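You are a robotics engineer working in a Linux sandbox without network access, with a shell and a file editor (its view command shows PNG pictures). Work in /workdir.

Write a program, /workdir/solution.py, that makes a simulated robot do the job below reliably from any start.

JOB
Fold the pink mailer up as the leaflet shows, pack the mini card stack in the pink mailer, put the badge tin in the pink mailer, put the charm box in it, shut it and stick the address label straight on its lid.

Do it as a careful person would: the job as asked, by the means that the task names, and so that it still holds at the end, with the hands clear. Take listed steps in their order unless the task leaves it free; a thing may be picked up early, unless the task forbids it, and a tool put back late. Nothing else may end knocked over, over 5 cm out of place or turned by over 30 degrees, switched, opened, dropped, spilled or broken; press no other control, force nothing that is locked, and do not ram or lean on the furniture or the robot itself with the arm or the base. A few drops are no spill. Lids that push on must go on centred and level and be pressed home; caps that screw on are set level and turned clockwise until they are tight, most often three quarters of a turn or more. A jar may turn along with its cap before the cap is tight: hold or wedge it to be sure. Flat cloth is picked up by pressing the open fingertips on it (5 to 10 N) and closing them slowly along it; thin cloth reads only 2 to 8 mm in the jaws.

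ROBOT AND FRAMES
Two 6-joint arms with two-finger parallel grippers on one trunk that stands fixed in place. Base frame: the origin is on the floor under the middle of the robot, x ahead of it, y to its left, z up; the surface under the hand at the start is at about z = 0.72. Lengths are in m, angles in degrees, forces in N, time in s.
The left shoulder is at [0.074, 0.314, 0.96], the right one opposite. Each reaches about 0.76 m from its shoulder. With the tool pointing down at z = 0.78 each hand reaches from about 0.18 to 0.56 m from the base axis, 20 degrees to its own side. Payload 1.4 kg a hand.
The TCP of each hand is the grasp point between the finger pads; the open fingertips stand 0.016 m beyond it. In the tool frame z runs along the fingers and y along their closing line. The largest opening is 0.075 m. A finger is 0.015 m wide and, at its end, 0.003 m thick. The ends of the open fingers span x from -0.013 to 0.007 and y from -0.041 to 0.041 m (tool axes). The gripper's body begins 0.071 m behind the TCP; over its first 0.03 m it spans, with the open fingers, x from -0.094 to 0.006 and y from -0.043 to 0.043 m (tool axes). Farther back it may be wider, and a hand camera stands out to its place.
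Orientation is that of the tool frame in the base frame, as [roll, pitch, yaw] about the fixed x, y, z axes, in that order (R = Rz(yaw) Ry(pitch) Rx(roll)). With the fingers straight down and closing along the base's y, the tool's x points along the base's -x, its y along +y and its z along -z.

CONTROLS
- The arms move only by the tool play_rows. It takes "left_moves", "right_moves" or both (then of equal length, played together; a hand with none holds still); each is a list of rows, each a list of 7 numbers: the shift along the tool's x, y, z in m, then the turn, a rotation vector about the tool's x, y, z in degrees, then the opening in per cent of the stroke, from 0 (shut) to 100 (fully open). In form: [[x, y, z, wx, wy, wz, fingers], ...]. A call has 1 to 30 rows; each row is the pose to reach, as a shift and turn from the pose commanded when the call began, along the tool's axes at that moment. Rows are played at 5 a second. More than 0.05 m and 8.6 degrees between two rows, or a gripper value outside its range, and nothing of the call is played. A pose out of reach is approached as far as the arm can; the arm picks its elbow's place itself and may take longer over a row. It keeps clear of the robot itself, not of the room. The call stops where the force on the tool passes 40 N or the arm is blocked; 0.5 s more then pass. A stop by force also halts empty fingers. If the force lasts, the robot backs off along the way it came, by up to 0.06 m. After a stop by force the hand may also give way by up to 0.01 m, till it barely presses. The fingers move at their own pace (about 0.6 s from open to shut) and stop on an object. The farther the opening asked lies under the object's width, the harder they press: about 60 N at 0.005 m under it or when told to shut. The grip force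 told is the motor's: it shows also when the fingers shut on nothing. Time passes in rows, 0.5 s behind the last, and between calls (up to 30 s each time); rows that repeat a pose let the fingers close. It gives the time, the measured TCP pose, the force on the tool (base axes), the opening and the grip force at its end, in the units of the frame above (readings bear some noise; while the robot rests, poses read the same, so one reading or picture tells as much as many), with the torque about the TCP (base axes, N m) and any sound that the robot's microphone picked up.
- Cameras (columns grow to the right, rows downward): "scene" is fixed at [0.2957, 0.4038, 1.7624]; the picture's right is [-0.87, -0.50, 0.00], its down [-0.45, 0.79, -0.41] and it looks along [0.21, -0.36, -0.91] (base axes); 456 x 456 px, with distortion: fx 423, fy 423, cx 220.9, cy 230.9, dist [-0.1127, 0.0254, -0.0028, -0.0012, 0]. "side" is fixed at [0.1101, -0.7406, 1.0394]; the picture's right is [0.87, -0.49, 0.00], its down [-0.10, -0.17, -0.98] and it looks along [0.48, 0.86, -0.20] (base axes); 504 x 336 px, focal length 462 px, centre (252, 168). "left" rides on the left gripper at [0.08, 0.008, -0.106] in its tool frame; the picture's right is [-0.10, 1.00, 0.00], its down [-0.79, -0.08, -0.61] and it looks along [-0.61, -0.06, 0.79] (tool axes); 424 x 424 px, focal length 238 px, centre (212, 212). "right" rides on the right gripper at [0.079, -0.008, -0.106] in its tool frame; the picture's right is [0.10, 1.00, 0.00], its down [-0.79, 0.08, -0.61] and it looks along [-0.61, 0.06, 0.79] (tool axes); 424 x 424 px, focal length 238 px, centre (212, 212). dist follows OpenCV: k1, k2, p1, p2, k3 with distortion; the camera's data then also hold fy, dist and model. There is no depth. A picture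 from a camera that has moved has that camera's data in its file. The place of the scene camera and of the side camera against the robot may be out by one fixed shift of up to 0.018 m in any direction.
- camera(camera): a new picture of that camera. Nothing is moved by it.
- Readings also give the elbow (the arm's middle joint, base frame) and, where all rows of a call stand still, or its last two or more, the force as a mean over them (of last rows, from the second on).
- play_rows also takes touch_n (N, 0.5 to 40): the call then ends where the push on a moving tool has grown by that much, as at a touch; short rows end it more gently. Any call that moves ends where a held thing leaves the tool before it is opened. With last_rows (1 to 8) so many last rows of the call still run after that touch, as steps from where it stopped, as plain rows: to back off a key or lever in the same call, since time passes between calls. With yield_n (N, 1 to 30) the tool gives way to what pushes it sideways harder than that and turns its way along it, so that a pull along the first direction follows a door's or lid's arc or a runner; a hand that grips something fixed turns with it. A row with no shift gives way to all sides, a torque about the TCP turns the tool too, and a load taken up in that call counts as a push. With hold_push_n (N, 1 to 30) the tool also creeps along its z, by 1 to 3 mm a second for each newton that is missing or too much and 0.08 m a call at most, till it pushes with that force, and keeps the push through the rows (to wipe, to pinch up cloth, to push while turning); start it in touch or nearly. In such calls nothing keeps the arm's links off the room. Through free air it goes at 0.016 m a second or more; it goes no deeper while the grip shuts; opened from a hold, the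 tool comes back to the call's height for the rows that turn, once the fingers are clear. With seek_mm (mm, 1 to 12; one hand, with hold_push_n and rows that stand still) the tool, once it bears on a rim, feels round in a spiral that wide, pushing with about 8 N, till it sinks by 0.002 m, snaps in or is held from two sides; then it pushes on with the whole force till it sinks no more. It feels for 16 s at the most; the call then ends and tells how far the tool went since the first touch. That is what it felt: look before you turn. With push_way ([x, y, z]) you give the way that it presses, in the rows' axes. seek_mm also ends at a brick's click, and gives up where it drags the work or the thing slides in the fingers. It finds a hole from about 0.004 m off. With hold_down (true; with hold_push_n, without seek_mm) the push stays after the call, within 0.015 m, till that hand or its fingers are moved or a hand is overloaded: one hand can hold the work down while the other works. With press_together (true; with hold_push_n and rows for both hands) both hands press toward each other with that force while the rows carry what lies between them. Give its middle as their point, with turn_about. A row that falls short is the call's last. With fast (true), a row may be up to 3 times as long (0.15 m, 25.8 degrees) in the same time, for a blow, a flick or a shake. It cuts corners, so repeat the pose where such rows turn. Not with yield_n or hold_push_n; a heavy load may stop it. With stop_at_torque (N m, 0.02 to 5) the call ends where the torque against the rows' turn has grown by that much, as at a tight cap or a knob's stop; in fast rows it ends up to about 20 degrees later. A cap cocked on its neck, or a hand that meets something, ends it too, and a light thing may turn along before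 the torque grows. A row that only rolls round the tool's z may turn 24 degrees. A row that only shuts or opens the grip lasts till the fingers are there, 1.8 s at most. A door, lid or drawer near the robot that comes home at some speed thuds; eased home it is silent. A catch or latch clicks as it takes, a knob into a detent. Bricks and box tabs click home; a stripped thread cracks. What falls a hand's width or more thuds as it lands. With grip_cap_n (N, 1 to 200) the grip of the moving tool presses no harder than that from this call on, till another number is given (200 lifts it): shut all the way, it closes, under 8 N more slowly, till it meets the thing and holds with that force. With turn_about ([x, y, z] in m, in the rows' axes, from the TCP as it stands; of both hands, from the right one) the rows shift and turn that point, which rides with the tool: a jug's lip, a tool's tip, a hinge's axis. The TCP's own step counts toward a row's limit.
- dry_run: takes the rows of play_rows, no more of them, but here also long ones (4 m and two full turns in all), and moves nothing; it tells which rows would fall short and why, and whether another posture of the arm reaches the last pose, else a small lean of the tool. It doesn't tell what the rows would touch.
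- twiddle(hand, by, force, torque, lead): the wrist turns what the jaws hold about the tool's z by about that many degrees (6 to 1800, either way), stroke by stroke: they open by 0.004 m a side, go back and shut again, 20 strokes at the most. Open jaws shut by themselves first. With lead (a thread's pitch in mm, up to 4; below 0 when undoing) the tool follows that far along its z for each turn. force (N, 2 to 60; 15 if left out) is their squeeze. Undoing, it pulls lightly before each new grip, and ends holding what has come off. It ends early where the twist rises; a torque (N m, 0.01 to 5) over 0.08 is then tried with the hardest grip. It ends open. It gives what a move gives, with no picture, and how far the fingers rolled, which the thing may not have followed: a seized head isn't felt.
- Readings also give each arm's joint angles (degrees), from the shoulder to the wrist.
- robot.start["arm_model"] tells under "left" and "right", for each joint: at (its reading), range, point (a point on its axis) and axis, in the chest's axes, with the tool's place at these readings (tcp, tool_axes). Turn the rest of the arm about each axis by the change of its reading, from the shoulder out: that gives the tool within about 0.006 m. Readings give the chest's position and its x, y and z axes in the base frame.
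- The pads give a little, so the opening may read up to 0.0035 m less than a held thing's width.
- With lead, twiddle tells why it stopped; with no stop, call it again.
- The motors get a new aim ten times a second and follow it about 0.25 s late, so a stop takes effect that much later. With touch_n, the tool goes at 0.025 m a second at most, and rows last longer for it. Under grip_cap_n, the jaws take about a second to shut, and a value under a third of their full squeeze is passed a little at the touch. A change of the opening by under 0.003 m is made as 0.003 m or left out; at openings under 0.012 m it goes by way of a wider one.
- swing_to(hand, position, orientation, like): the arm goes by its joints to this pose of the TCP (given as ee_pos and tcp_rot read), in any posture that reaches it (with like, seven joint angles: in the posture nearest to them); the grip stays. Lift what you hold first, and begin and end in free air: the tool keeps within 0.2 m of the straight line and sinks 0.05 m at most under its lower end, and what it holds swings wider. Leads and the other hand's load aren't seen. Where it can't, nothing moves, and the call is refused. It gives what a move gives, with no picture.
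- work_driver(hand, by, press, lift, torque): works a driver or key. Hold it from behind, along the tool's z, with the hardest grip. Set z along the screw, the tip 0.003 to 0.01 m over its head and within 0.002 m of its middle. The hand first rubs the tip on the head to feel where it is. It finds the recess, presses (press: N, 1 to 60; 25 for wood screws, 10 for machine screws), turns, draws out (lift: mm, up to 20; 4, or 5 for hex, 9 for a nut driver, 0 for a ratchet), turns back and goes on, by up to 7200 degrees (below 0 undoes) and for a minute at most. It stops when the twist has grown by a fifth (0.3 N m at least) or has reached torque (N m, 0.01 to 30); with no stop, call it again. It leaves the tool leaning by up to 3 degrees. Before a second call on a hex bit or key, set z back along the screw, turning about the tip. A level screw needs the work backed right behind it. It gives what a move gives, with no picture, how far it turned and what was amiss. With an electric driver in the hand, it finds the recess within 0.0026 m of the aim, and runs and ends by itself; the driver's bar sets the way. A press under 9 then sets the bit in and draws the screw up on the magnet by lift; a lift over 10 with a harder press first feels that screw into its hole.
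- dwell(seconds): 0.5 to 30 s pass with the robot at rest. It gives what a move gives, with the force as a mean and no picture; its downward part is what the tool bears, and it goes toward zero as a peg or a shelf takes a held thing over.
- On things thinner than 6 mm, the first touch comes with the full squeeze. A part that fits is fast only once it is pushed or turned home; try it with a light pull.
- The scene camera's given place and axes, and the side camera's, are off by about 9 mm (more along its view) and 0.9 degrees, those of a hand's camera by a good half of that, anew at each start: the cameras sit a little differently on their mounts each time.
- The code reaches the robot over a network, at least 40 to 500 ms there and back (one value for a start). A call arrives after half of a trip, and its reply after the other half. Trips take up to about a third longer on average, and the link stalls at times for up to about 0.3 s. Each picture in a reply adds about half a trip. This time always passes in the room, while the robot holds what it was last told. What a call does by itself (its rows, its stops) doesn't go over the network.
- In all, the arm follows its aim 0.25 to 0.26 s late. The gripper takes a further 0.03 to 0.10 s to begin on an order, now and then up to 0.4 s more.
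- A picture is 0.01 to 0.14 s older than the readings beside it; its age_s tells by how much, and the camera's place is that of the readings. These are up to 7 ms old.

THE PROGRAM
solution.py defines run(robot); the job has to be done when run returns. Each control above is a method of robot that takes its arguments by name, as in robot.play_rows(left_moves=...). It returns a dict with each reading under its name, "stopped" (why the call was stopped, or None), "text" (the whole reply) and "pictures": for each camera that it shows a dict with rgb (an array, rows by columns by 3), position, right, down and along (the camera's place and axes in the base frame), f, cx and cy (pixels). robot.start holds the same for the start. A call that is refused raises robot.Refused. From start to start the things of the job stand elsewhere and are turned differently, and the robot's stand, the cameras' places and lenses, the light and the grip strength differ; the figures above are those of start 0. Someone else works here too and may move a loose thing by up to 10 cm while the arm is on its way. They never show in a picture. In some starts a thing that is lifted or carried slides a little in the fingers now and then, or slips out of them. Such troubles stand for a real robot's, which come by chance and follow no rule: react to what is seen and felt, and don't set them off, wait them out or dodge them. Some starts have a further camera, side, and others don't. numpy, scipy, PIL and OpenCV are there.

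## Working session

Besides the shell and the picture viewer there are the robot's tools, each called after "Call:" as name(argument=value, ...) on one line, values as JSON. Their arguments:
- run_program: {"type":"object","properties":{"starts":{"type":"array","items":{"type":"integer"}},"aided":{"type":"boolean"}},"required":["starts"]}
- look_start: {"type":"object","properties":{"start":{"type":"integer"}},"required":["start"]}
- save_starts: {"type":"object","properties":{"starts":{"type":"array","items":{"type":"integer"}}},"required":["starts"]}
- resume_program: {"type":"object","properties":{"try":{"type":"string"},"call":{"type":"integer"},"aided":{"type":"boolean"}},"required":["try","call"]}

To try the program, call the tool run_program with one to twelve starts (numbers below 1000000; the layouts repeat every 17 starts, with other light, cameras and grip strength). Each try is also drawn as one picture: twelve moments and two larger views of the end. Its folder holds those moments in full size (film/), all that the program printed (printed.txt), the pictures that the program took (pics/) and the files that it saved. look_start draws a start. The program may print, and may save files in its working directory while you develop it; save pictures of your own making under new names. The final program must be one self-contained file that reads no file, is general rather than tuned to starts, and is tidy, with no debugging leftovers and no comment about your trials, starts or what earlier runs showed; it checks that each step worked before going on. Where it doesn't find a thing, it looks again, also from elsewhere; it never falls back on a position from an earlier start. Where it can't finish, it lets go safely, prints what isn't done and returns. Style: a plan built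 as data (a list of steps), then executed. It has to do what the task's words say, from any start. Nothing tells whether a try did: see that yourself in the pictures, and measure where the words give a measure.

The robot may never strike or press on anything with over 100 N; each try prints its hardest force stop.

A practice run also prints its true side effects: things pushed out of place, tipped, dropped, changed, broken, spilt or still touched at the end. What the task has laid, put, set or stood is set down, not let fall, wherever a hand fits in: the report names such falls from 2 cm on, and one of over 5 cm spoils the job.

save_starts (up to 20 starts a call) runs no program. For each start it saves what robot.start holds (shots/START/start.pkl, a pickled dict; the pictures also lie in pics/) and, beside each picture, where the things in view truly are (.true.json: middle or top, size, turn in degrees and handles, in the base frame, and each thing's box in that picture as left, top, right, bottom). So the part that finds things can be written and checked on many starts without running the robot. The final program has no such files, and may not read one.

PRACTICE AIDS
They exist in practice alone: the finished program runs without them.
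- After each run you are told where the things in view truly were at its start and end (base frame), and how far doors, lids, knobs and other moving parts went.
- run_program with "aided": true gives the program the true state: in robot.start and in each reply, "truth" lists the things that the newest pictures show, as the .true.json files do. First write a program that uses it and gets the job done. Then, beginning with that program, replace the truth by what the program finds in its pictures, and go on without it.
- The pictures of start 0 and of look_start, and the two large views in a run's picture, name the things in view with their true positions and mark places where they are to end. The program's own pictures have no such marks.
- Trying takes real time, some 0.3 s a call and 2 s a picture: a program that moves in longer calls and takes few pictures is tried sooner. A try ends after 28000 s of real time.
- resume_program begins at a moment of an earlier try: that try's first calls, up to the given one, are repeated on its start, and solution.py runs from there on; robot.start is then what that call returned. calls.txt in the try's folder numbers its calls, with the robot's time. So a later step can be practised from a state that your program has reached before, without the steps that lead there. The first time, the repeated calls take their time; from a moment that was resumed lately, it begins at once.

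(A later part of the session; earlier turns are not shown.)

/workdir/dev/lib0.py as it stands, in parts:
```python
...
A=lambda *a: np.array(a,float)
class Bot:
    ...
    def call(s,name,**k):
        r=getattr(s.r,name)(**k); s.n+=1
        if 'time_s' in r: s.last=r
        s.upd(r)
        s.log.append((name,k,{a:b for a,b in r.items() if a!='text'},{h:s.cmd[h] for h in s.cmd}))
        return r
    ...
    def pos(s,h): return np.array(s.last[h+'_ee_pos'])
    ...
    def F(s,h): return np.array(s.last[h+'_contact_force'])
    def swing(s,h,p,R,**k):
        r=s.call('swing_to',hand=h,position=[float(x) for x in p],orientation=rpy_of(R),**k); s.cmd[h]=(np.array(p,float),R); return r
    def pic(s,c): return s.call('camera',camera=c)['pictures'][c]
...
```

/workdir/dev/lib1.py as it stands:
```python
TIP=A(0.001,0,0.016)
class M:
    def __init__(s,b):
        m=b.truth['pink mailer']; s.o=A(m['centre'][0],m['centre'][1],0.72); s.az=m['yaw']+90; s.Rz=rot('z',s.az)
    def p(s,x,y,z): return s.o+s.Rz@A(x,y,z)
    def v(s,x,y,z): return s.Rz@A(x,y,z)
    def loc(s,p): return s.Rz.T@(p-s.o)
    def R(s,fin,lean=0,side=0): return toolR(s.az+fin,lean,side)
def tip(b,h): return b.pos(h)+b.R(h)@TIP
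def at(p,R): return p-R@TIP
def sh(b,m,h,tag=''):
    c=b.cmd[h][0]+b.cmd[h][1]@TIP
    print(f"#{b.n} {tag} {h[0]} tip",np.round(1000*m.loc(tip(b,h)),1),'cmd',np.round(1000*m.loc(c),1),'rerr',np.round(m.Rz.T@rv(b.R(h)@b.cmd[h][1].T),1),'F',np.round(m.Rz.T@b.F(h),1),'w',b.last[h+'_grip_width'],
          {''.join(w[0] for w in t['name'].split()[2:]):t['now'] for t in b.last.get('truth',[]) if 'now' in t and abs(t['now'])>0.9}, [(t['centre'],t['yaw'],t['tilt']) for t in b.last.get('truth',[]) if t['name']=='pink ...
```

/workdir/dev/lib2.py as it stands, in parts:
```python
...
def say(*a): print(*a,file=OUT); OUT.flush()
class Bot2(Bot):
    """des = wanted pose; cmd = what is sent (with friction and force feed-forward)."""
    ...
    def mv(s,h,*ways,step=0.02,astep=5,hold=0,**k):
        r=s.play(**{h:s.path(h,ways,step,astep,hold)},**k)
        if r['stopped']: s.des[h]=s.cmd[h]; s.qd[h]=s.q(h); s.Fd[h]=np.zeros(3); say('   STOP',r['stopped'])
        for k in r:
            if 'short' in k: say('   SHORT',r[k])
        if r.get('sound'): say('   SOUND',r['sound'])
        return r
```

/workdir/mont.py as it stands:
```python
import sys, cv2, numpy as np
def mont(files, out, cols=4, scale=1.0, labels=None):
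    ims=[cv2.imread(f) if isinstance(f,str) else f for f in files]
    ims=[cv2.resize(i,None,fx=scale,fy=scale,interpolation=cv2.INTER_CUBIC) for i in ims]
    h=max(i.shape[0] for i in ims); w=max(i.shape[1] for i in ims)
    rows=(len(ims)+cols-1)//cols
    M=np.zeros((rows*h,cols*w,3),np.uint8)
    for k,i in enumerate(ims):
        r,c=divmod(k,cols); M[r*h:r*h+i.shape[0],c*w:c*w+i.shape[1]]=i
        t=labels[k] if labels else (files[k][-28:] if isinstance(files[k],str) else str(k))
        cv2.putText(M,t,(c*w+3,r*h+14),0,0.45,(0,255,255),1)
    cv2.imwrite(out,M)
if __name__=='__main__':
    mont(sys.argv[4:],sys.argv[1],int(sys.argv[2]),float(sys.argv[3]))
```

View /workdir/start0/pics/000_scene.png

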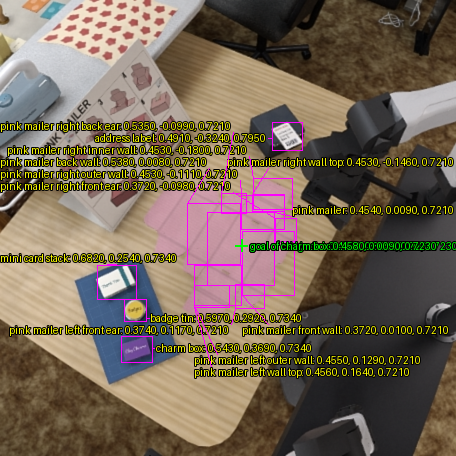

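```bash
cd /workdir && cat dev/e9.py dev/e11.py dev/top.py dev/mk.py && ls shots/0 shots/0/* && python3 -c "
import json
d=json.load(open('shots/0/pics/000_scene.true.json'))
for t in (d if isinstance(d,list) else d.get('things',d)): print(t)
"
```

```text
def run(robot):
    b=Bot2(robot); t0=time.time(); m=M(b)
    H,W='left','right'
    RL=m.R(60,-20,0)
    b.swing(H,at(m.p(0.01,0.07,0.03),RL),RL)
    b.mv(H,(at(m.p(0.01,0.07,-0.003),RL),RL,60),(None,None,None,(0,0,-18)),step=0.008); say('hold',m.loc(tip(b,H)),b.F(H))
    off=A(0.007,0,0.016)
    names=['right outer wall','right wall top','right inner wall'];U=A(0,-1,0); V=A(1,0,0); v=-0.02; hinge=0.088; L=0.132
    def ang(n): return b.truth[n]['now']
    def pr(tag):
        if not any('right outer' in t['name'] for t in b.last.get('truth',[])): b.pic('side'); tag+='*'
        t=m.loc(b.pos(W)+b.R(W)@off); c=m.loc(b.des[W][0]+b.des[W][1]@off); F=m.Rz.T@b.F(W)
        say(f"#{b.n} {tag} u{1000*(t@U-hinge):.1f} z{1000*t[2]:.1f} d{1000*(c@U-hinge):.0f},{1000*c[2]:.1f} F{F@U:.1f},{F[2]:.1f}",[ang(n) for n in names])
        return t@U-hinge,t[2]
    def P(u,z,lean,fi=0,fd=0,fin=-75):
        R=m.R(fin,lean); return (m.p(*(U*(hinge+u)+V*v+A(0,0,z)))-R@off,R,0,m.v(*(-U*fi+A(0,0,-fd))))
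    p,R,_,_=P(L+0.022,0.03,6); b.swing(W,p,R)
    b.mv(W,P(L+0.022,0.02,6),P(L+0.018,-0.008,6),step=0.008); _,z0=pr('down')
    b.mv(W,P(L+0.016,z0,6,2,2),P(L-0.014,z0,6,2,2),step=0.008); ue,z1=pr('in')
    b.mv(W,P(ue,z1+0.002,6,4,0),P(ue,z1+0.008,6,4,0),P(ue+0.012,z1+0.007,6),step=0.005); pr('flick')
    b.mv(W,P(ue+0.012,z1,0,0,1),P(ue-0.003,z1,0,3,1),step=0.005); pr('in2')
    b.mv(W,P(ue-0.002,z1+0.012,-10,3,0),P(ue-0.008,z1+0.035,-30,3,0),step=0.006); pr('up')
    du=ue-L
    b.mv(W,P(du+0.09,z0+0.042,-30),step=0.012); pr('fold')
    b.mv(W,P(du+0.09,z0+0.012,-30),P(du+0.05,z0+0.014,-30),step=0.012); pr('under')
    def arc(a,r=0.04): return P(du+r*np.cos(np.radians(a)),z0+0.002+r*np.sin(np.radians(a)),np.interp(a,(30,90,130),(-30,-10,0)),fin=np.interp(a,(30,110),(-75,-40)))
    cur=20
    for a,hold in ((95,0),(95,0),(95,6),(125,0),(150,0),(175,0),(190,0),(190,6)):
        b.mv(W,*[arc(x) for x in list(np.arange(cur,a,20))+[a]],step=0.015,astep=7); pr('to%d'%a)
        if hold: b.call('dwell',seconds=hold); pr('held')
        cur=a*0.5-25
        b.mv(W,*[arc(x) for x in list(np.arange(a,cur,-25))[1:]+[cur]],step=0.02,astep=7); pr('rel')
    b.call('dwell',seconds=8); pr('wait')
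    b.pic('side'); b.pic('right')
    print('real',time.time()-t0)
    b.save()
def run(robot):
    robot.start.setdefault('arm_model',ARM)
    b=Bot2(robot); t0=time.time()
    b.truth['pink mailer']={'centre':[0.376,0.038],'yaw':-100}; m=M(b)
    W='right'
    names=['right outer wall','right wall top','right inner wall'];U=A(0,-1,0); V=A(1,0,0); v=-0.02; hinge=0.088
    def pr(tag):
        if not any('right outer' in t['name'] for t in b.last.get('truth',[])): b.pic('side'); tag+='*'
        t=m.loc(tip(b,W)); F=m.Rz.T@b.F(W)
        say(f"#{b.n} {tag} u{1000*(t@U-hinge):.1f} z{1000*t[2]:.1f} F{F@U:.1f},{F[2]:.1f}",[b.truth[n]['now'] for n in names])
    R=m.R(-10,0,0)
    P=lambda u,z,f=0: (at(m.p(*(U*(hinge+u)+V*v+A(0,0,z))),R),R,0,A(0,0,-f))
    b.swing(W,*P(0.06,0.06)[:2]); pr('start')
    b.mv(W,P(0.06,0.16),P(-0.05,0.16),P(-0.055,0.115)); pr('over')
    b.mv(W,P(0.0,0.10),P(0.05,0.08)); pr('push')
    b.mv(W,P(0.0,0.10),P(-0.04,0.125)); pr('rel')
    b.mv(W,P(0.0,0.10),P(0.05,0.08),P(0.06,0.04),step=0.015); pr('push')
    b.mv(W,P(0.05,0.08),P(0.0,0.11),P(-0.03,0.13)); pr('rel')
    b.mv(W,P(0.0,0.10),P(0.05,0.08),P(0.06,0.04),P(0.05,0.012),step=0.015);b.mv(W,P(0.05,0,4),step=0.005); pr('flat')
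    b.mv(W,P(0.05,0.08),P(0.0,0.11),P(-0.03,0.13)); pr('rel')
    b.mv(W,P(0.0,0.10),P(0.05,0.08),P(0.06,0.04),P(0.05,0.012),step=0.015);b.mv(W,P(0.05,0,4),step=0.005); b.call('dwell',seconds=12); pr('flat')
    b.mv(W,P(0.05,0.08),P(0.0,0.11),P(-0.03,0.13)); pr('rel')
    b.pic('side'); b.pic('right')
import numpy as np,cv2,pickle,json
def project(c,P):
    d=np.asarray(P,float)-np.array(c['position']); z=d@np.array(c['along']); x=d@np.array(c['right'])/z; y=d@np.array(c['down'])/z
    if c.get('dist') is not None:
        k1,k2,p1,p2,k3=c['dist']; r=x*x+y*y; g=1+r*(k1+r*(k2+r*k3)); x,y=x*g+2*p1*x*y+p2*(r+2*x*x),y*g+p1*(r+2*y*y)+2*p2*x*y
    return np.stack([c['cx']+c['f']*x,c['cy']+c.get('fy',c['f'])*y],-1)
def top(c,z=0.72,res=0.003,X=(0.1,0.9),Y=(-0.65,0.65)):
    xs=np.arange(X[1],X[0],-res); ys=np.arange(Y[1],Y[0],-res)
    P=np.stack(np.broadcast_arrays(xs[:,None],ys[None,:],z),-1)
    uv=project(c,P).astype('float32')
    return cv2.remap(np.ascontiguousarray(c['rgb']).astype('uint8'),uv[...,0],uv[...,1],cv2.INTER_LINEAR)
if __name__=='__main__':
    ims=[]
    for s in range(17):
        S=pickle.load(open(f'shots/{s}/start.pkl','rb')); im=top(S['pictures']['scene'],res=0.0035)[...,::-1].copy()
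        for x in (0.2,0.4,0.6,0.8):
            for y in (-0.4,-0.2,0,0.2,0.4): cv2.drawMarker(im,(int((0.65-y)/0.0035),int((0.9-x)/0.0035)),(0,255,0),0,5)
        cv2.putText(im,str(s),(5,20),0,0.7,(0,255,255),2); ims.append(im)
    ims+=[ims[0]*0]*3
    cv2.imwrite('v/a.png',np.vstack([np.hstack(ims[i:i+4]) for i in range(0,20,4)]))
import sys,os
d=os.path.dirname(os.path.abspath(__file__))
open(d+'/../solution.py','w').write('\n\n'.join(open(os.path.join(d,f)).read() for f in sys.argv[1:]))
shots/0/start.pkl

shots/0:
pics
start.pkl

shots/0/pics:
000_left.json
000_left.png
000_left.true.json
000_right.json
000_right.png
000_right.true.json
000_scene.json
000_scene.png
000_scene.true.json
000_side.json
000_side.png
000_side.true.json
{'name': 'pink mailer', 'centre': [0.454, 0.009, 0.721], 'size': [0.176, 0.103, 0.003], 'yaw': -91.0, 'tilt': 0, 'foot_top_z': [0.72, 0.723], 'box': [207, 212, 274, 285]}
{'name': 'mini card stack', 'centre': [0.682, 0.254, 0.734], 'size': [0.085, 0.054, 0.016], 'yaw': -122.0, 'tilt': 0, 'foot_top_z': [0.726, 0.742], 'box': [97, 265, 136, 299]}
{'name': 'pink mailer inside', 'top': [0.458, 0.009, 0.723], 'size': [0.132, 0.076], 'yaw': -91.0}
{'name': 'badge tin', 'centre': [0.597, 0.292, 0.734], 'size': [0.052, 0.052, 0.016], 'yaw': -136.0, 'tilt': 0, 'foot_top_z': [0.726, 0.742], 'box': [124, 299, 146, 321]}
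{'name': 'charm box', 'centre': [0.543, 0.369, 0.734], 'size': [0.062, 0.042, 0.016], 'yaw': -131.0, 'tilt': 0, 'foot_top_z': [0.726, 0.742], 'box': [121, 336, 152, 362]}
{'name': 'address label', 'centre': [0.491, -0.324, 0.795], 'size': [0.054, 0.078, 0.0], 'yaw': -122.0, 'tilt': 0, 'foot_top_z': [0.795, 0.796], 'box': [272, 122, 302, 150]}
{'name': 'pink mailer right front ear', 'centre': [0.372, -0.098, 0.721], 'handles': [[0.375, -0.115, 0.721]], 'moves': 'turns', 'axis': [-1.0, 0.01, 0.0], 'pivot': [0.37, -0.075, 0.721], 'now': -0.0, 'shut_open': [90.0, 0.0], 'box': [275, 218, 296, 241]}
{'name': 'pink mailer front wall', 'centre': [0.372, 0.01, 0.721], 'moves': 'turns', 'axis': [0.01, 1.0, 0.0], 'pivot': [0.403, 0.009, 0.721], 'now': 0.0, 'shut_open': [90.0, 0.0], 'box': [242, 231, 294, 295]}
{'name': 'pink mailer right outer wall', 'centre': [0.453, -0.111, 0.721], 'moves': 'turns', 'axis': [-1.0, 0.01, 0.0], 'pivot': [0.453, -0.079, 0.721], 'now': -0.0, 'shut_open': [90.0, 0.0], 'box': [241, 195, 284, 229]}
{'name': 'pink mailer left front ear', 'centre': [0.374, 0.117, 0.721], 'handles': [[0.378, 0.134, 0.721]], 'moves': 'turns', 'axis': [1.0, -0.01, 0.0], 'pivot': [0.371, 0.095, 0.721], 'now': -0.0, 'shut_open': [90.0, 0.0], 'box': [235, 284, 264, 308]}
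{'name': 'pink mailer right wall top', 'centre': [0.453, -0.146, 0.721], 'moves': 'turns', 'axis': [-1.0, 0.01, 0.0], 'pivot': [0.453, -0.142, 0.721], 'now': -0.0, 'shut_open': [90.0, 0.0], 'box': [252, 194, 284, 211]}
{'name': 'pink mailer right inner wall', 'centre': [0.453, -0.18, 0.721], 'handles': [[0.452, -0.203, 0.721]], 'moves': 'turns', 'axis': [-1.0, 0.01, 0.0], 'pivot': [0.453, -0.149, 0.721], 'now': -0.0, 'shut_open': [90.0, 0.0], 'box': [253, 178, 292, 209]}
{'name': 'pink mailer left outer wall', 'centre': [0.455, 0.129, 0.721], 'moves': 'turns', 'axis': [1.0, -0.01, 0.0], 'pivot': [0.455, 0.097, 0.721], 'now': -0.0, 'shut_open': [90.0, 0.0], 'box': [194, 265, 241, 305]}
{'name': 'pink mailer right back ear', 'centre': [0.535, -0.099, 0.721], 'handles': [[0.531, -0.116, 0.721]], 'moves': 'turns', 'axis': [-1.0, 0.01, 0.0], 'pivot': [0.537, -0.077, 0.721], 'now': 0.0, 'shut_open': [90.0, 0.0], 'box': [221, 193, 246, 213]}
{'name': 'pink mailer back wall', 'centre': [0.538, 0.008, 0.721], 'moves': 'turns', 'axis': [-0.01, -1.0, 0.0], 'pivot': [0.506, 0.009, 0.721], 'now': -0.0, 'shut_open': [90.0, 0.0], 'box': [187, 203, 240, 264]}
{'name': 'pink mailer left wall top', 'centre': [0.456, 0.164, 0.721], 'moves': 'turns', 'axis': [1.0, -0.01, 0.0], 'pivot': [0.456, 0.16, 0.721], 'now': -0.0, 'shut_open': [90.0, 0.0], 'box': [194, 285, 229, 307]}
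```

```bash
cd /workdir && python3 mont.py v/a.png 2 1.5 shots/0/pics/000_side.png shots/6/pics/000_side.png shots/6/pics/000_scene.png shots/1/pics/000_scene.png 2>&1; ls shots/*/pics/*side.png | wc -l
```

```text
17
```

View /workdir/v/a.png

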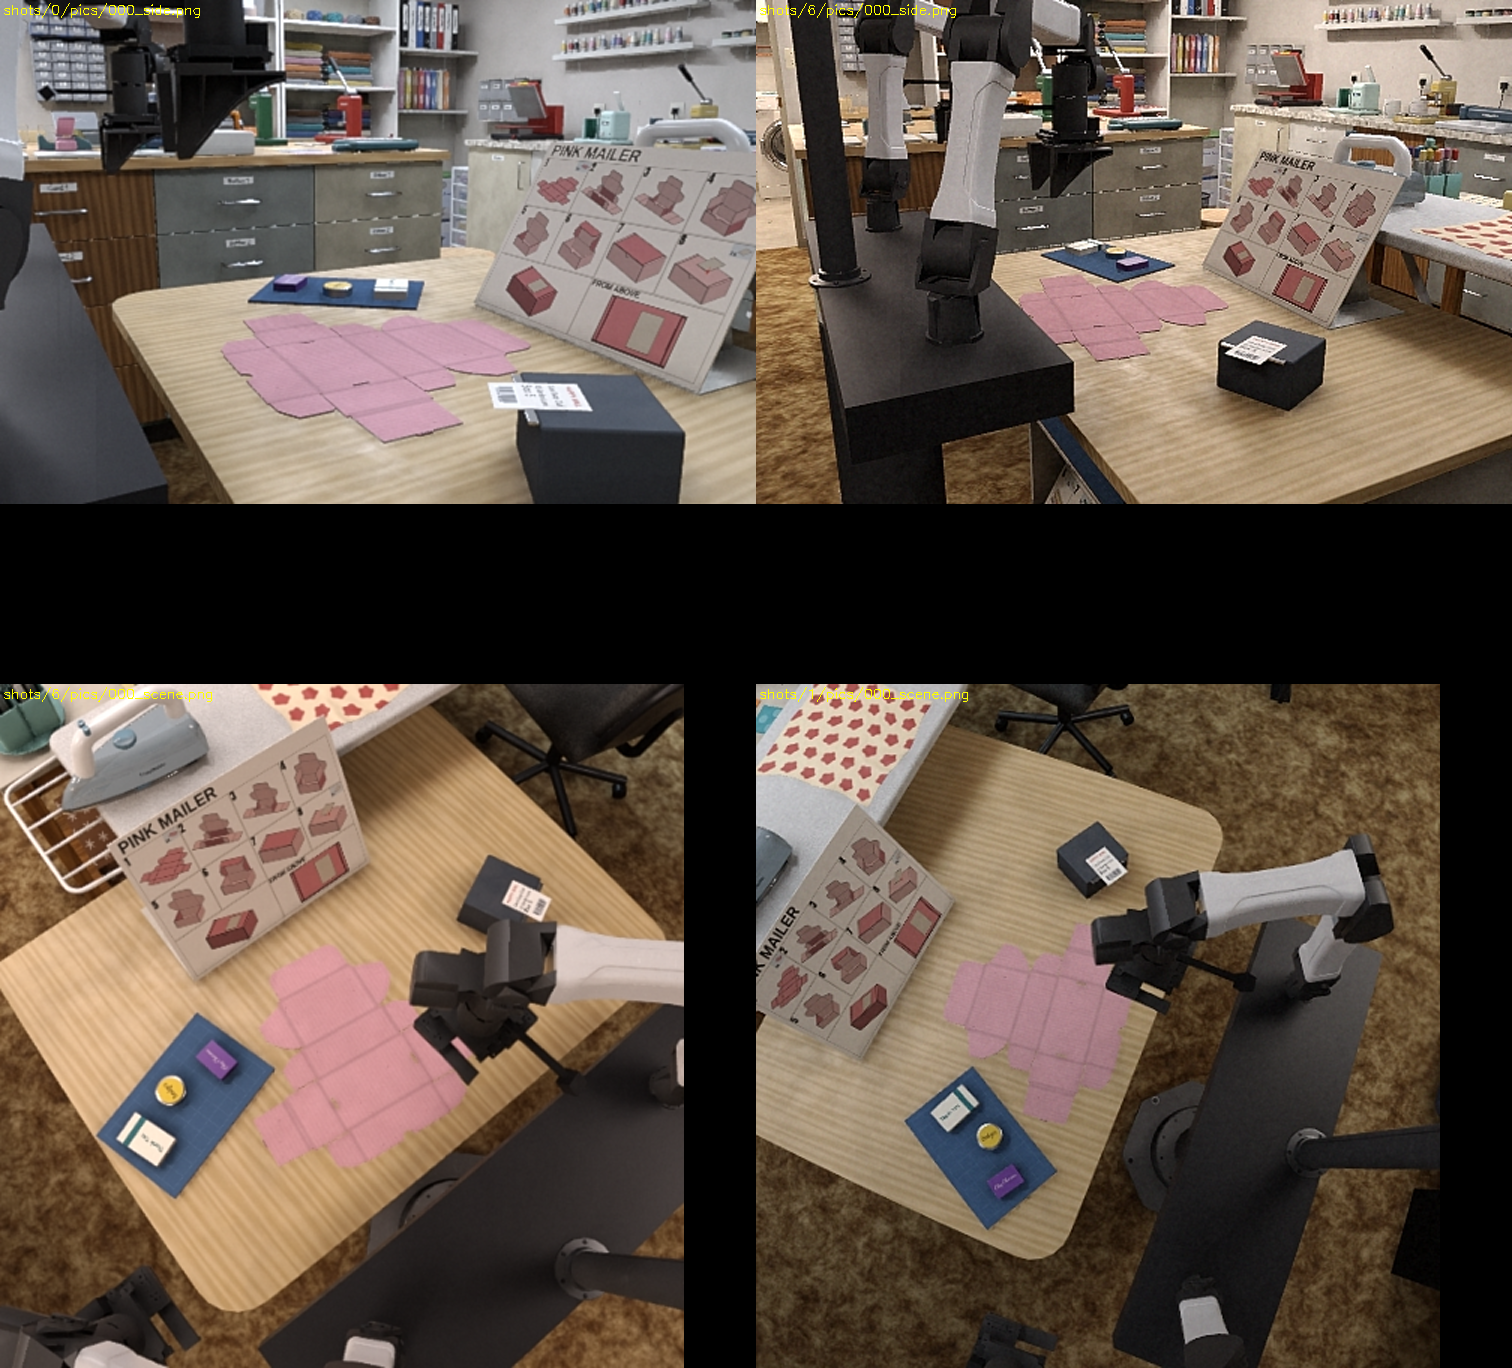

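```bash
cd /workdir && cat dev/e10.py; cat runs/019_start0/out.txt; cat runs/018_start0/out.txt | head -30; cat runs/020_start23/out.txt; cat runs/019_start0/calls.txt | head -20; ls runs/019_start0
```

```text
def run(robot):
    b=Bot2(robot); t0=time.time(); m=M(b); print('T0',t0)
    H,W='left','right'
    RL=m.R(60,-10,0)
    b.swing(H,at(m.p(0.025,0.045,0.03),RL),RL)
    b.mv(H,(at(m.p(0.025,0.045,-0.003),RL),RL,30),(None,None,None,(0,0,-18)),step=0.006); say('hold',m.loc(tip(b,H)),b.F(H))
    off=A(0.007,0,0.016)
    names=['front wall'];U=A(-1,0,0); V=A(0,1,0); v=-0.05; hinge=0.0515; L=0.062
    def ang(n='front wall'): return b.truth[n]['now']
    def pr(tag):
        if not any(names[0] in t['name'] for t in b.last.get('truth',[])): b.pic('side'); tag+='*'
        t=m.loc(b.pos(W)+b.R(W)@off); c=m.loc(b.des[W][0]+b.des[W][1]@off); F=m.Rz.T@b.F(W)
        say(f"#{b.n} {tag} u{1000*(t@U-hinge):.1f} z{1000*t[2]:.1f} d{1000*(c@U-hinge):.0f},{1000*c[2]:.1f} F{F@U:.1f},{F[2]:.1f}",[ang(n) for n in names])
        return t@U-hinge,t[2]
    def P(u,z,lean,fi=0,fd=0,fin=160):
        R=m.R(fin,lean); return (m.p(*(U*(hinge+u)+V*v+A(0,0,z)))-R@off,R,0,m.v(*(-U*fi+A(0,0,-fd))))
    p,R,_,_=P(L+0.018,0.02,3); b.swing(W,p,R)
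    b.mv(W,P(L+0.016,0.01,3),P(L+0.014,-0.007,3),step=0.004); _,z0=pr('down')
    b.mv(W,P(L+0.012,z0,3,2,2),P(L-0.014,z0,3,2,2),step=0.008); ue,z1=pr('in')
    for l0,l1,push in ((0,-8,3),(-4,-12,3),(0,-8,6),(4,-4,3),(-4,-12,6)):
        b.mv(W,P(ue+0.006,z1,l0,0,1.5),P(ue-0.002,z1,l0,push,1.5),step=0.005); pr('set %d %d'%(l0,push))
        b.mv(W,P(ue-0.006,z1+0.025,l1,push,0),step=0.05,astep=20,fast=True); pr('flick')
        b.mv(W,P(ue+0.015,z1+0.02,0),P(ue+0.012,z1+0.004,0),step=0.015); pr('out')
        if ang()>2.5: break
    else: return
    b.mv(W,P(ue+0.008,z1,0,0,1),P(ue-0.003,z1,0,3,1),step=0.005); pr('in2')
    b.mv(W,P(ue-0.002,z1+0.012,-10,3,0),P(ue-0.008,z1+0.030,-25,3,0),step=0.008); pr('up')
    du=ue-L
    def arc(a,r=0.04): return P(du+r*np.cos(np.radians(a)),z0+0.002+r*np.sin(np.radians(a)),np.interp(a,(30,90,130),(-25,-10,0)),fin=np.interp(a,(30,110),(160,120)))
    b.mv(W,*[arc(x) for x in (45,70,95,120,140,160)],step=0.015,astep=7); pr('160')
    b.mv(W,arc(185),step=0.006); pr('flat')
    b.mv(W,*[arc(x) for x in (150,120,90,60)],step=0.02,astep=7); pr('rel')
    Q=lambda u,z: P(du+u,z0+z,0,fin=120)
    b.mv(W,Q(0.03,0.085),Q(-0.025,0.085),Q(-0.025,0.045),step=0.025); pr('behind')
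    for a in (60,30,3):
        b.mv(W,*[Q(0.045*np.cos(np.radians(x))-0.012*np.sin(np.radians(x)),0.045*np.sin(np.radians(x))) for x in range(90,a-1,-29)],step=0.012); pr('back%d'%a)
        b.mv(W,*[Q(0.045*np.cos(np.radians(x))-0.012*np.sin(np.radians(x)),0.045*np.sin(np.radians(x))) for x in (45,75,110) if x>a],step=0.02); pr('rel')
    b.pic('side'); b.pic('right')
    print('real',time.time()-t0)
    b.save()
hold [0.0213 0.0454 0.0034] [-3.3  2.  21.3]
#4 down u75.1 z-3.3 d76,-7.0 F4.0,6.0 [0.0]
#5 in u56.6 z-2.9 d48,-3.3 F4.5,3.8 [0.0]
#6 set 0 3 u56.1 z-2.6 d55,-2.9 F5.0,1.5 [0.0]
#7 flick u42.2 z27.6 d51,22.1 F-1.2,-0.4 [0.8]
#8 out u71.6 z-0.6 d69,1.1 F1.1,1.1 [0.8]
#9 set -4 3 u55.9 z-2.2 d55,-2.9 F4.1,4.8 [0.6]
#10 flick u41.3 z28.5 d51,22.1 F-0.9,-0.7 [1.1]
#11 out u68.7 z1.5 d69,1.1 F1.6,1.4 [1.1]
#12 set 0 6 u53.8 z-2.1 d55,-2.9 F6.8,1.1 [0.7]
#13 flick u32.0 z32.4 d51,22.1 F-1.9,-1.8 [0.4]
#14 out u70.1 z-0.2 d69,1.1 F3.2,1.2 [0.4]
#15 set 4 3 u54.8 z-2.8 d55,-2.9 F1.6,0.7 [0.2]
#16 flick u40.4 z27.6 d51,22.1 F-1.9,0.8 [0.9]
#17 out u70.1 z-0.0 d69,1.1 F2.1,1.4 [0.9]
#18 set -4 6 u52.9 z-2.1 d55,-2.9 F6.4,2.0 [0.1]
#19 flick u30.3 z32.8 d51,22.1 F-0.9,-0.3 [1.1]
#20 out u67.1 z1.8 d69,1.1 F2.3,0.9 [1.1]
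hold [0.0225 0.0459 0.0036] [ 0.3  0.5 20.7]
#4 down u76.0 z-3.0 d76,-7.0 F2.8,3.7 [0.0]
#5 in u56.7 z-2.7 d48,-3.0 F5.3,3.1 [0.0]
#6 set 0 3 u56.2 z-2.7 d55,-2.7 F4.8,1.5 [0.0]
#1 start u63.0 z54.1 F0.2,-1.8 [83.9, 24.2, 6.8]
#2 over u-54.6 z115.6 F-0.8,1.2 [83.9, 24.2, 6.8]
#3 push u48.5 z80.9 F-3.2,-0.7 [46.3, 18.7, 4.6]
#4 rel u-40.1 z124.4 F4.8,-0.5 [65.8, 18.9, 4.6]
#5 push u58.3 z39.8 F0.4,2.6 [26.4, 18.8, 4.5]
#6 rel u-30.1 z131.7 F3.5,-0.6 [49.7, 18.8, 4.5]
#8 flat u51.2 z1.5 F0.4,6.7 [-0.0, 19.4, 4.5]
#9 rel u-30.8 z128.6 F3.9,-0.8 [21.4, 19.4, 4.6]
#12 flat u51.3 z1.4 F1.5,8.0 [-0.1, 19.7, 4.6]
#13 rel u-28.5 z130.4 F4.8,-0.1 [16.0, 19.7, 4.6]
1 1.6 s swing_to
2 4.3 s play_rows
3 6.1 s swing_to
4 8.4 s play_rows
5 10.1 s play_rows
6 12.0 s play_rows
7 12.9 s play_rows
8 14.4 s play_rows
9 15.9 s play_rows
10 16.8 s play_rows
11 18.5 s play_rows
12 20.0 s play_rows
13 20.9 s play_rows
14 22.4 s play_rows
15 24.0 s play_rows
16 24.9 s play_rows
17 26.4 s play_rows
18 27.9 s play_rows
19 28.8 s play_rows
20 30.6 s play_rows
calls.txt
film
film.png
out.txt
pics
printed.txt
solution.py
```

```bash
cd /workdir && for s in 0 17 34 51; do ls runs/018_start$s/pics | head -3; cat runs/018_start$s/pics/000_scene.json | head -c 600; echo; done; cat runs/017_start23/out.txt; cat runs/017_start23/printed.txt
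```

```text
000_left.json
000_left.png
000_right.json
{"position": [0.2957, 0.4038, 1.7624], "right": [-0.8665, -0.4992, 0.0], "down": [-0.4543, 0.7885, -0.4146], "along": [0.207, -0.3593, -0.91], "f": 423.0, "cx": 220.9, "cy": 230.9, "fy": 423.0, "dist": [-0.1127, 0.0254, -0.0028, -0.0012, 0], "model": "radial", "age_s": 0.036}
000_left.json
000_left.png
000_right.json
{"position": [0.3329, -0.2926, 1.686], "right": [0.8603, -0.5098, 0.0], "down": [-0.4775, -0.8057, -0.3504], "along": [0.1787, 0.3015, -0.9366], "f": 356.9, "cx": 220.9, "cy": 230.9, "fy": 357.0, "dist": [-0.1127, 0.0254, -0.0028, -0.0012, 0], "model": "radial", "age_s": 0.046}
000_left.json
000_left.png
000_right.json
{"position": [0.12, 0.005, 1.7547], "right": [0.0496, -0.9988, 0.0], "down": [-0.9221, -0.0458, -0.3843], "along": [0.3838, 0.0191, -0.9232], "f": 385.2, "cx": 220.9, "cy": 230.9, "fy": 385.3, "dist": [-0.1127, 0.0254, -0.0028, -0.0012, 0], "model": "radial", "age_s": 0.088}
000_left.json
000_left.png
000_right.json
{"position": [0.2923, 0.2069, 1.8004], "right": [-0.6096, -0.7927, 0.0], "down": [-0.7658, 0.5889, -0.2583], "along": [0.2048, -0.1575, -0.9661], "f": 432.4, "cx": 220.9, "cy": 230.9, "fy": 432.4, "dist": [-0.1127, 0.0254, -0.0028, -0.0012, 0], "model": "radial", "age_s": 0.089}
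hold [0.0056 0.0694 0.0011] [-2.4  1.8 18.3]
#4 down u151.0 z-1.9 d150,-8.0 F2.5,10.4 [-0.0, -0.0, -0.0]
#5 in u129.7 z-0.9 d118,-1.9 F5.4,5.5 [-0.0, -0.0, -0.0]
#6 flick u142.2 z5.0 d142,6.1 F-1.1,-1.4 [0.5, 1.0, 0.8]
#7 in2 u129.5 z-0.9 d127,-0.9 F4.0,1.5 [-0.0, 0.7, 0.7]
#8 up u122.5 z31.9 d122,34.1 F1.5,1.4 [11.2, 7.5, 6.9]
#9 fold u92.7 z39.0 d88,40.1 F2.8,-0.6 [9.7, 26.7, 17.1]
#10 under u61.6 z4.2 d48,12.1 F7.1,2.5 [8.9, 39.6, 17.9]
#11 to95 u31.5 z44.3 d-6,39.9 F9.4,8.5 [51.9, 46.1, 8.2]
#12 rel u56.3 z3.2 d35,15.4 F6.8,5.9 [8.1, 51.3, 11.8]
#13 to95 u5.5 z40.0 d-6,39.9 F4.2,2.8 [79.7, 25.3, 7.2]
#14 rel u34.9 z13.8 d35,15.4 F-1.1,1.5 [38.4, 24.8, 7.0]
#15 to95 u0.4 z39.7 d-6,39.9 F3.6,1.5 [84.3, 24.8, 7.0]
#16 held u-0.2 z39.6 d-6,39.9 F3.0,1.5 [84.7, 24.8, 7.0]
#17 rel u35.3 z15.7 d35,15.4 F-0.5,0.5 [46.6, 24.7, 7.0]
#18 to125 u-15.3 z32.3 d-25,32.8 F4.5,0.3 [104.5, 24.5, 6.9]
#19 rel u28.8 z24.2 d29,24.4 F0.7,1.1 [51.1, 24.5, 6.9]
#20 to150 u-30.7 z22.1 d-37,20.1 F4.5,4.4 [138.3, 24.4, 6.9]
#21 rel u24.9 z28.8 d23,30.7 F-1.4,-1.0 [69.1, 24.4, 6.9]
#22 to175 u-31.8 z19.8 d-42,3.5 F7.8,11.7 [140.5, 24.3, 6.9]
#23 rel u15.9 z36.0 d16,35.5 F-1.9,-2.1 [74.1, 24.3, 6.9]
#24 to190 u-33.1 z19.8 d-42,-6.9 F6.7,14.3 [141.1, 24.3, 6.9]
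#25 rel u11.9 z36.2 d11,37.6 F-1.0,-0.6 [78.1, 24.2, 6.9]
#26 to190 u-31.4 z18.3 d-42,-6.9 F9.2,17.5 [141.1, 24.2, 6.9]
#27 held u-31.3 z18.3 d-42,-6.9 F6.0,15.9 [141.1, 24.2, 6.8]
#28 rel u11.1 z36.2 d11,37.6 F-1.2,0.1 [84.0, 24.2, 6.8]
#29 wait u11.6 z36.3 d11,37.6 F-1.6,-0.7 [83.9, 24.2, 6.8]
real 173.79151439666748
```

```bash
cd /workdir && head -c 60 runs/017_start6/pics/000_scene.json; echo; head -c 60 runs/017_start23/pics/000_scene.json; echo; head -c 60 runs/007_start40/pics/000_scene.json; echo
cat > dev/e12.py <<'EOF'
def run(robot):
    b=Bot2(robot); t0=time.time(); m=M(b)
    import os; say(os.getcwd())
    key=robot.start['pictures']['scene']['position'][0]
    var={K6:'A',K23:'B'}.get(round(key,4),'C'); say(var)
    H,W='left','right'
    RL=m.R(60,-20,0)
    hy=0.07 if var=='B' else 0.135
    if var!='B': RL=m.R(0,0,0)
    b.swing(H,at(m.p(0.0,hy,0.03),RL),RL)
    b.mv(H,(at(m.p(0.0,hy,0.008),RL),RL,60 if var=='B' else 20),step=0.008)
    b.mv(H,(at(m.p(0.0,hy,-0.003),RL),RL),(None,None,None,(0,0,-18)),step=0.004); say('hold',m.loc(tip(b,H)),b.F(H))
    off=A(0.007,0,0.016)
    U=A(0,-1,0); V=A(1,0,0); v=-0.02; hinge=0.088; L=0.132
    def pr(tag,cam=False):
        if cam or not any('right outer' in t['name'] for t in b.last.get('truth',[])): b.pic('side'); tag+='*'
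        t=m.loc(b.pos(W)+b.R(W)@off); F=m.Rz.T@b.F(W); mm=b.truth['pink mailer']
        say(f"#{b.n} t{b.last['time_s']} {tag} u{1000*(t@U-hinge):.1f} z{1000*t[2]:.1f} F{F@U:.1f},{F[2]:.1f}",mm['centre'],mm['tilt'],{''.join(w[0] for w in n.split()):t['now'] for n,t in b.truth.items() if 'now' in t and abs(t['now'])>0.25})
        return t@U-hinge,t[2]
    def P(u,z,lean,fi=0,fd=0,fin=-75):
        R=m.R(fin,lean); return (m.p(*(U*(hinge+u)+V*v+A(0,0,z)))-R@off,R,0,m.v(*(-U*fi+A(0,0,-fd))))
    p,R,_,_=P(L+0.022,0.03,6); b.swing(W,p,R)
    b.mv(W,P(L+0.022,0.008,6),step=0.008); b.mv(W,P(L+0.018,-0.008,6),step=0.004); _,z0=pr('down')
    b.mv(W,P(L+0.016,z0,6,2,2),P(L-0.014,z0,6,2,2),step=0.008); ue,z1=pr('in')
    b.mv(W,P(ue,z1+0.002,6,4,0),P(ue,z1+0.008,6,4,0),P(ue+0.012,z1+0.007,6),step=0.005); pr('flick')
    b.mv(W,P(ue+0.012,z1,0,0,1),P(ue-0.003,z1,0,3,1),step=0.005); pr('in2')
    b.mv(W,P(ue-0.002,z1+0.012,-10,3,0),P(ue-0.008,z1+0.030,-30,2,0),step=0.006); pr('up',1)
    du=ue-L
    if var=='B':
        b.mv(W,P(du+0.09,z0+0.042,-30),P(du+0.03,z0+0.042,-20,fin=-60),P(du+0.0,z0+0.042,-10,fin=-50),step=0.012); pr('90')
        for hold in (0,5,10,20,30,60,60):
            while hold>0: b.call('dwell',seconds=min(30,hold)); hold-=30
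            pr('held'); b.mv(W,P(du+0.06,z0+0.03,-20,fin=-60),step=0.03); pr('rel')
            b.mv(W,P(du+0.0,z0+0.042,-10,fin=-50),step=0.03)
    else:
        if var=='C': b.mv(H,(at(m.p(0.0,hy,0.06),RL),RL,None,(0,0,0))); pr('free',1)
        for u,z in ((0.115,0.04),(0.11,0.055),(0.10,0.07),(0.09,0.085),(0.075,0.10)):
            b.mv(W,P(du+u,z0+z,-40),step=0.01); b.pic('scene'); b.pic('left'); pr('lift',1)
        b.mv(W,P(du+0.15,z0+0.02,-30),step=0.012); b.pic('scene'); pr('off',1)
    print('real',time.time()-t0)
EOF
python3 - <<'EOF'
import json
k=lambda r: json.load(open(f'/workdir/runs/{r}/pics/000_scene.json'))['position'][0]
s=open('/workdir/dev/e12.py').read().replace('K6',str(k('017_start6'))).replace('K23',str(k('017_start23')))
open('/workdir/dev/e12.py','w').write(s)
EOF
python3 dev/mk.py lib0.py kin.py lib1.py lib2.py e12.py
```

```text
{"position": [0.2367, 0.2525, 1.784], "right": [-0.6185, -0.
{"position": [0.2869, 0.2219, 1.791], "right": [-0.6546, -0.
{"position": [0.2874, 0.243, 1.7907], "right": [-0.7061, -0.
```

Call:
run_program(starts=[6,23,40], aided=true)

```text
start 6: the program ran to its end; ended at 37 s after 34 calls; force stops 0; side effects: swap box left side is still touched; picture: runs/021_start6/film.png
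truly, at the start (base frame, m): pink mailer middle [0.379, 0.035, 0.721], turned -98.0 degrees; mini card stack middle [0.535, 0.41, 0.734], turned 20.0 degrees; pink mailer inside top [0.383, 0.034, 0.723], turned -98.0 degrees; badge tin middle [0.579, 0.329, 0.734], turned 6.0 degrees; charm box middle [0.576, 0.234, 0.734], turned 11.0 degrees; address label middle [0.458, -0.385, 0.795], turned -66.0 degrees; pink mailer right front ear middle [0.284, -0.061, 0.721], turned to -0.0 degrees (shut 90.0, open 0.0); pink mailer front wall middle [0.297, 0.046, 0.721], turned to 0.0 degrees (shut 90.0, open 0.0); pink mailer right outer wall middle [0.363, -0.084, 0.721], turned to -0.0 degrees (shut 90.0, open 0.0); pink mailer right wall top middle [0.358, -0.118, 0.721], turned to -0.0 degrees (shut 90.0, open 0.0); pink mailer right inner wall middle [0.354, -0.152, 0.721], turned to -0.0 degrees (shut 90.0, open 0.0); pink mailer right back ear middle [0.445, -0.082, 0.721], turned to 0.0 degrees (shut 90.0, open 0.0); pink mailer back wall middle [0.461, 0.024, 0.721], turned to -0.0 degrees (shut 90.0, open 0.0); pink mailer left front ear middle [0.312, 0.152, 0.721], turned to -0.0 degrees (shut 90.0, open 0.0); pink mailer left outer wall middle [0.395, 0.154, 0.721], turned to -0.0 degrees (shut 90.0, open 0.0); pink mailer right lid wing middle [0.528, -0.086, 0.721], turned to 0.0 degrees (shut 90.0, open 0.0)
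truly, at the end (base frame, m): pink mailer middle [0.379, 0.035, 0.721], turned -98.0 degrees; mini card stack middle [0.535, 0.41, 0.734], turned 20.0 degrees; pink mailer inside top [0.383, 0.035, 0.723], turned -98.0 degrees; badge tin middle [0.579, 0.329, 0.734], turned 6.0 degrees; charm box middle [0.576, 0.234, 0.734], turned 11.0 degrees; address label middle [0.458, -0.385, 0.795], turned -66.0 degrees; pink mailer left wall top middle [0.399, 0.189, 0.721], turned to 0.7 degrees (shut 90.0, open 0.0); pink mailer left outer wall middle [0.395, 0.154, 0.721], turned to -0.1 degrees (shut 90.0, open 0.0); pink mailer left inner wall middle [0.404, 0.222, 0.722], turned to -0.0 degrees (shut 90.0, open 0.0); pink mailer right inner wall middle [0.354, -0.149, 0.745], turned to 1.0 degrees (shut 90.0, open 0.0); pink mailer left back ear middle [0.474, 0.131, 0.722], turned to 1.4 degrees (shut 90.0, open 0.0); pink mailer left front ear middle [0.312, 0.152, 0.722], turned to 1.4 degrees (shut 90.0, open 0.0); pink mailer right wall top middle [0.359, -0.117, 0.736], turned to 0.8 degrees (shut 90.0, open 0.0); pink mailer right outer wall middle [0.363, -0.083, 0.728], turned to 12.7 degrees (shut 90.0, open 0.0); pink mailer right front ear middle [0.284, -0.061, 0.722], turned to -0.0 degrees (shut 90.0, open 0.0); pink mailer back wall middle [0.461, 0.024, 0.721], turned to 0.0 degrees (shut 90.0, open 0.0)
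truly, parts that move: pink mailer right front ear turns from 90 (shut) to 0 (open) degrees: -0 at the start, -0 to -0 on the way, -0 at the end; pink mailer front wall turns from 90 (shut) to 0 (open) degrees: 0 at the start, 0 to 0 on the way, 0 at the end; pink mailer right outer wall turns from 90 (shut) to 0 (open) degrees: -0 at the start, -0 to 32.6 on the way, 12.7 at the end; pink mailer right wall top turns from 90 (shut) to 0 (open) degrees: -0 at the start, -0 to 12.1 on the way, 0.8 at the end; pink mailer right inner wall turns from 90 (shut) to 0 (open) degrees: -0 at the start, -0 to 11.1 on the way, 1 at the end; pink mailer right back ear turns from 90 (shut) to 0 (open) degrees: 0 at the start, 0 to 0 on the way, -0 at the end; pink mailer back wall turns from 90 (shut) to 0 (open) degrees: -0 at the start, -0 to -0 on the way, 0 at the end; pink mailer left front ear turns from 90 (shut) to 0 (open) degrees: -0 at the start, -0 to 5.4 on the way, 1.4 at the end
real 96.21196794509888

start 23: the program ran to its end; ended at 226 s after 34 calls; force stops 0; side effects: swap box is still touched; swap box right inner is still touched; picture: runs/021_start23/film.png
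truly, at the start (base frame, m): pink mailer middle [0.379, 0.035, 0.721], turned -98.0 degrees; mini card stack middle [0.535, 0.41, 0.734], turned 20.0 degrees; pink mailer inside top [0.383, 0.034, 0.723], turned -98.0 degrees; badge tin middle [0.579, 0.329, 0.734], turned 6.0 degrees; charm box middle [0.576, 0.234, 0.734], turned 11.0 degrees; address label middle [0.458, -0.385, 0.795], turned -66.0 degrees; pink mailer right front ear middle [0.284, -0.061, 0.721], turned to -0.0 degrees (shut 90.0, open 0.0); pink mailer front wall middle [0.297, 0.046, 0.721], turned to 0.0 degrees (shut 90.0, open 0.0); pink mailer right outer wall middle [0.363, -0.084, 0.721], turned to -0.0 degrees (shut 90.0, open 0.0); pink mailer right wall top middle [0.358, -0.118, 0.721], turned to -0.0 degrees (shut 90.0, open 0.0); pink mailer right inner wall middle [0.354, -0.152, 0.721], turned to -0.0 degrees (shut 90.0, open 0.0); pink mailer right back ear middle [0.445, -0.082, 0.721], turned to 0.0 degrees (shut 90.0, open 0.0); pink mailer back wall middle [0.461, 0.024, 0.721], turned to -0.0 degrees (shut 90.0, open 0.0); pink mailer left front ear middle [0.312, 0.152, 0.721], turned to -0.0 degrees (shut 90.0, open 0.0); pink mailer left outer wall middle [0.395, 0.154, 0.721], turned to -0.0 degrees (shut 90.0, open 0.0); pink mailer right lid wing middle [0.528, -0.086, 0.721], turned to 0.0 degrees (shut 90.0, open 0.0)
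truly, at the end (base frame, m): pink mailer middle [0.374, 0.038, 0.721], turned -101.0 degrees; mini card stack middle [0.535, 0.41, 0.734], turned 20.0 degrees; pink mailer inside top [0.378, 0.037, 0.723], turned -101.0 degrees; badge tin middle [0.579, 0.329, 0.734], turned 6.0 degrees; charm box middle [0.576, 0.234, 0.734], turned 11.0 degrees; address label middle [0.458, -0.385, 0.795], turned -66.0 degrees; pink mailer right inner wall middle [0.351, -0.075, 0.753], turned to 13.5 degrees (shut 90.0, open 0.0); pink mailer left outer wall middle [0.398, 0.156, 0.722], turned to 0.1 degrees (shut 90.0, open 0.0); pink mailer right outer wall middle [0.35, -0.079, 0.73], turned to 15.0 degrees (shut 90.0, open 0.0); pink mailer right wall top middle [0.345, -0.105, 0.74], turned to 130.1 degrees (shut 90.0, open 0.0); pink mailer left wall top middle [0.404, 0.19, 0.722], turned to -0.0 degrees (shut 90.0, open 0.0); pink mailer left back ear middle [0.475, 0.127, 0.722], turned to 0.1 degrees (shut 90.0, open 0.0); pink mailer left front ear middle [0.315, 0.159, 0.722], turned to 0.0 degrees (shut 90.0, open 0.0); pink mailer right front ear middle [0.273, -0.051, 0.722], turned to -0.0 degrees (shut 90.0, open 0.0); pink mailer right back ear middle [0.432, -0.084, 0.722], turned to 0.0 degrees (shut 90.0, open 0.0); pink mailer left inner wall middle [0.411, 0.223, 0.722], turned to -0.0 degrees (shut 90.0, open 0.0)
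truly, parts that move: pink mailer right front ear turns from 90 (shut) to 0 (open) degrees: -0 at the start, -0 to -0 on the way, -0 at the end; pink mailer front wall turns from 90 (shut) to 0 (open) degrees: 0 at the start, 0 to 0 on the way, 0 at the end; pink mailer right outer wall turns from 90 (shut) to 0 (open) degrees: -0 at the start, -0 to 24 on the way, 15 at the end; pink mailer right wall top turns from 90 (shut) to 0 (open) degrees: -0 at the start, -0 to 132.3 on the way, 130.1 at the end; pink mailer right inner wall turns from 90 (shut) to 0 (open) degrees: -0 at the start, -0 to 17.8 on the way, 13.5 at the end; pink mailer right back ear turns from 90 (shut) to 0 (open) degrees: 0 at the start, 0 to 0 on the way, 0 at the end; pink mailer back wall turns from 90 (shut) to 0 (open) degrees: -0 at the start, -0 to -0 on the way, 0 at the end; pink mailer left front ear turns from 90 (shut) to 0 (open) degrees: -0 at the start, -0 to -0 on the way, 0 at the end
real 502.9783082008362

start 40: the program ran to its end; ended at 35 s after 36 calls; force stops 0; side effects: none; picture: runs/021_start40/film.png
truly, at the start (base frame, m): pink mailer middle [0.379, 0.035, 0.721], turned -98.0 degrees; mini card stack middle [0.535, 0.41, 0.734], turned 20.0 degrees; pink mailer inside top [0.383, 0.035, 0.723], turned -98.0 degrees; badge tin middle [0.579, 0.329, 0.734], turned 6.0 degrees; charm box middle [0.576, 0.234, 0.734], turned 11.0 degrees; address label middle [0.458, -0.384, 0.795], turned -66.0 degrees; pink mailer right front ear middle [0.284, -0.061, 0.721], turned to -0.0 degrees (shut 90.0, open 0.0); pink mailer front wall middle [0.297, 0.046, 0.721], turned to 0.0 degrees (shut 90.0, open 0.0); pink mailer right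 outer wall middle [0.363, -0.084, 0.721], turned to -0.0 degrees (shut 90.0, open 0.0); pink mailer right wall top middle [0.358, -0.118, 0.721], turned to -0.0 degrees (shut 90.0, open 0.0); pink mailer right inner wall middle [0.354, -0.152, 0.721], turned to -0.0 degrees (shut 90.0, open 0.0); pink mailer right back ear middle [0.445, -0.082, 0.721], turned to 0.0 degrees (shut 90.0, open 0.0); pink mailer back wall middle [0.461, 0.024, 0.721], turned to -0.0 degrees (shut 90.0, open 0.0); pink mailer left front ear middle [0.312, 0.153, 0.721], turned to -0.0 degrees (shut 90.0, open 0.0); pink mailer left outer wall middle [0.395, 0.154, 0.721], turned to -0.0 degrees (shut 90.0, open 0.0); pink mailer right lid wing middle [0.528, -0.086, 0.721], turned to 0.0 degrees (shut 90.0, open 0.0)
truly, at the end (base frame, m): pink mailer middle [0.378, 0.046, 0.722], turned -98.0 degrees; mini card stack middle [0.535, 0.41, 0.734], turned 20.0 degrees; pink mailer inside top [0.382, 0.045, 0.723], turned -98.0 degrees; badge tin middle [0.579, 0.329, 0.734], turned 6.0 degrees; charm box middle [0.576, 0.234, 0.734], turned 11.0 degrees; address label middle [0.458, -0.384, 0.795], turned -66.0 degrees; pink mailer left outer wall middle [0.395, 0.165, 0.722], turned to 0.6 degrees (shut 90.0, open 0.0); pink mailer right inner wall middle [0.353, -0.141, 0.722], turned to 0.7 degrees (shut 90.0, open 0.0); pink mailer left wall top middle [0.399, 0.199, 0.722], turned to 0.8 degrees (shut 90.0, open 0.0); pink mailer left inner wall middle [0.404, 0.233, 0.723], turned to 0.3 degrees (shut 90.0, open 0.0); pink mailer right wall top middle [0.357, -0.108, 0.722], turned to 0.6 degrees (shut 90.0, open 0.0); pink mailer left back ear middle [0.474, 0.141, 0.722],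 turned to 0.7 degrees (shut 90.0, open 0.0); pink mailer left front ear middle [0.312, 0.163, 0.722], turned to 0.6 degrees (shut 90.0, open 0.0); pink mailer right outer wall middle [0.362, -0.073, 0.722], turned to -0.4 degrees (shut 90.0, open 0.0); pink mailer right front ear middle [0.283, -0.05, 0.722], turned to -0.0 degrees (shut 90.0, open 0.0); pink mailer back wall middle [0.461, 0.035, 0.722], turned to -0.0 degrees (shut 90.0, open 0.0)
truly, parts that move: pink mailer right front ear turns from 90 (shut) to 0 (open) degrees: -0 at the start, -0 to -0 on the way, -0 at the end; pink mailer front wall turns from 90 (shut) to 0 (open) degrees: 0 at the start, 0 to 0 on the way, 0 at the end; pink mailer right outer wall turns from 90 (shut) to 0 (open) degrees: -0 at the start, -0.4 to 9.2 on the way, -0.4 at the end; pink mailer right wall top turns from 90 (shut) to 0 (open) degrees: -0 at the start, -0 to 6.5 on the way, 0.6 at the end; pink mailer right inner wall turns from 90 (shut) to 0 (open) degrees: -0 at the start, -0 to 5.9 on the way, 0.7 at the end; pink mailer right back ear turns from 90 (shut) to 0 (open) degrees: 0 at the start, 0 to 0 on the way, -0 at the end; pink mailer back wall turns from 90 (shut) to 0 (open) degrees: -0 at the start, -0 to -0 on the way, -0 at the end; pink mailer left front ear turns from 90 (shut) to 0 (open) degrees: -0 at the start, -0 to 0.6 on the way, 0.6 at the end
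real 79.94395565986633
```

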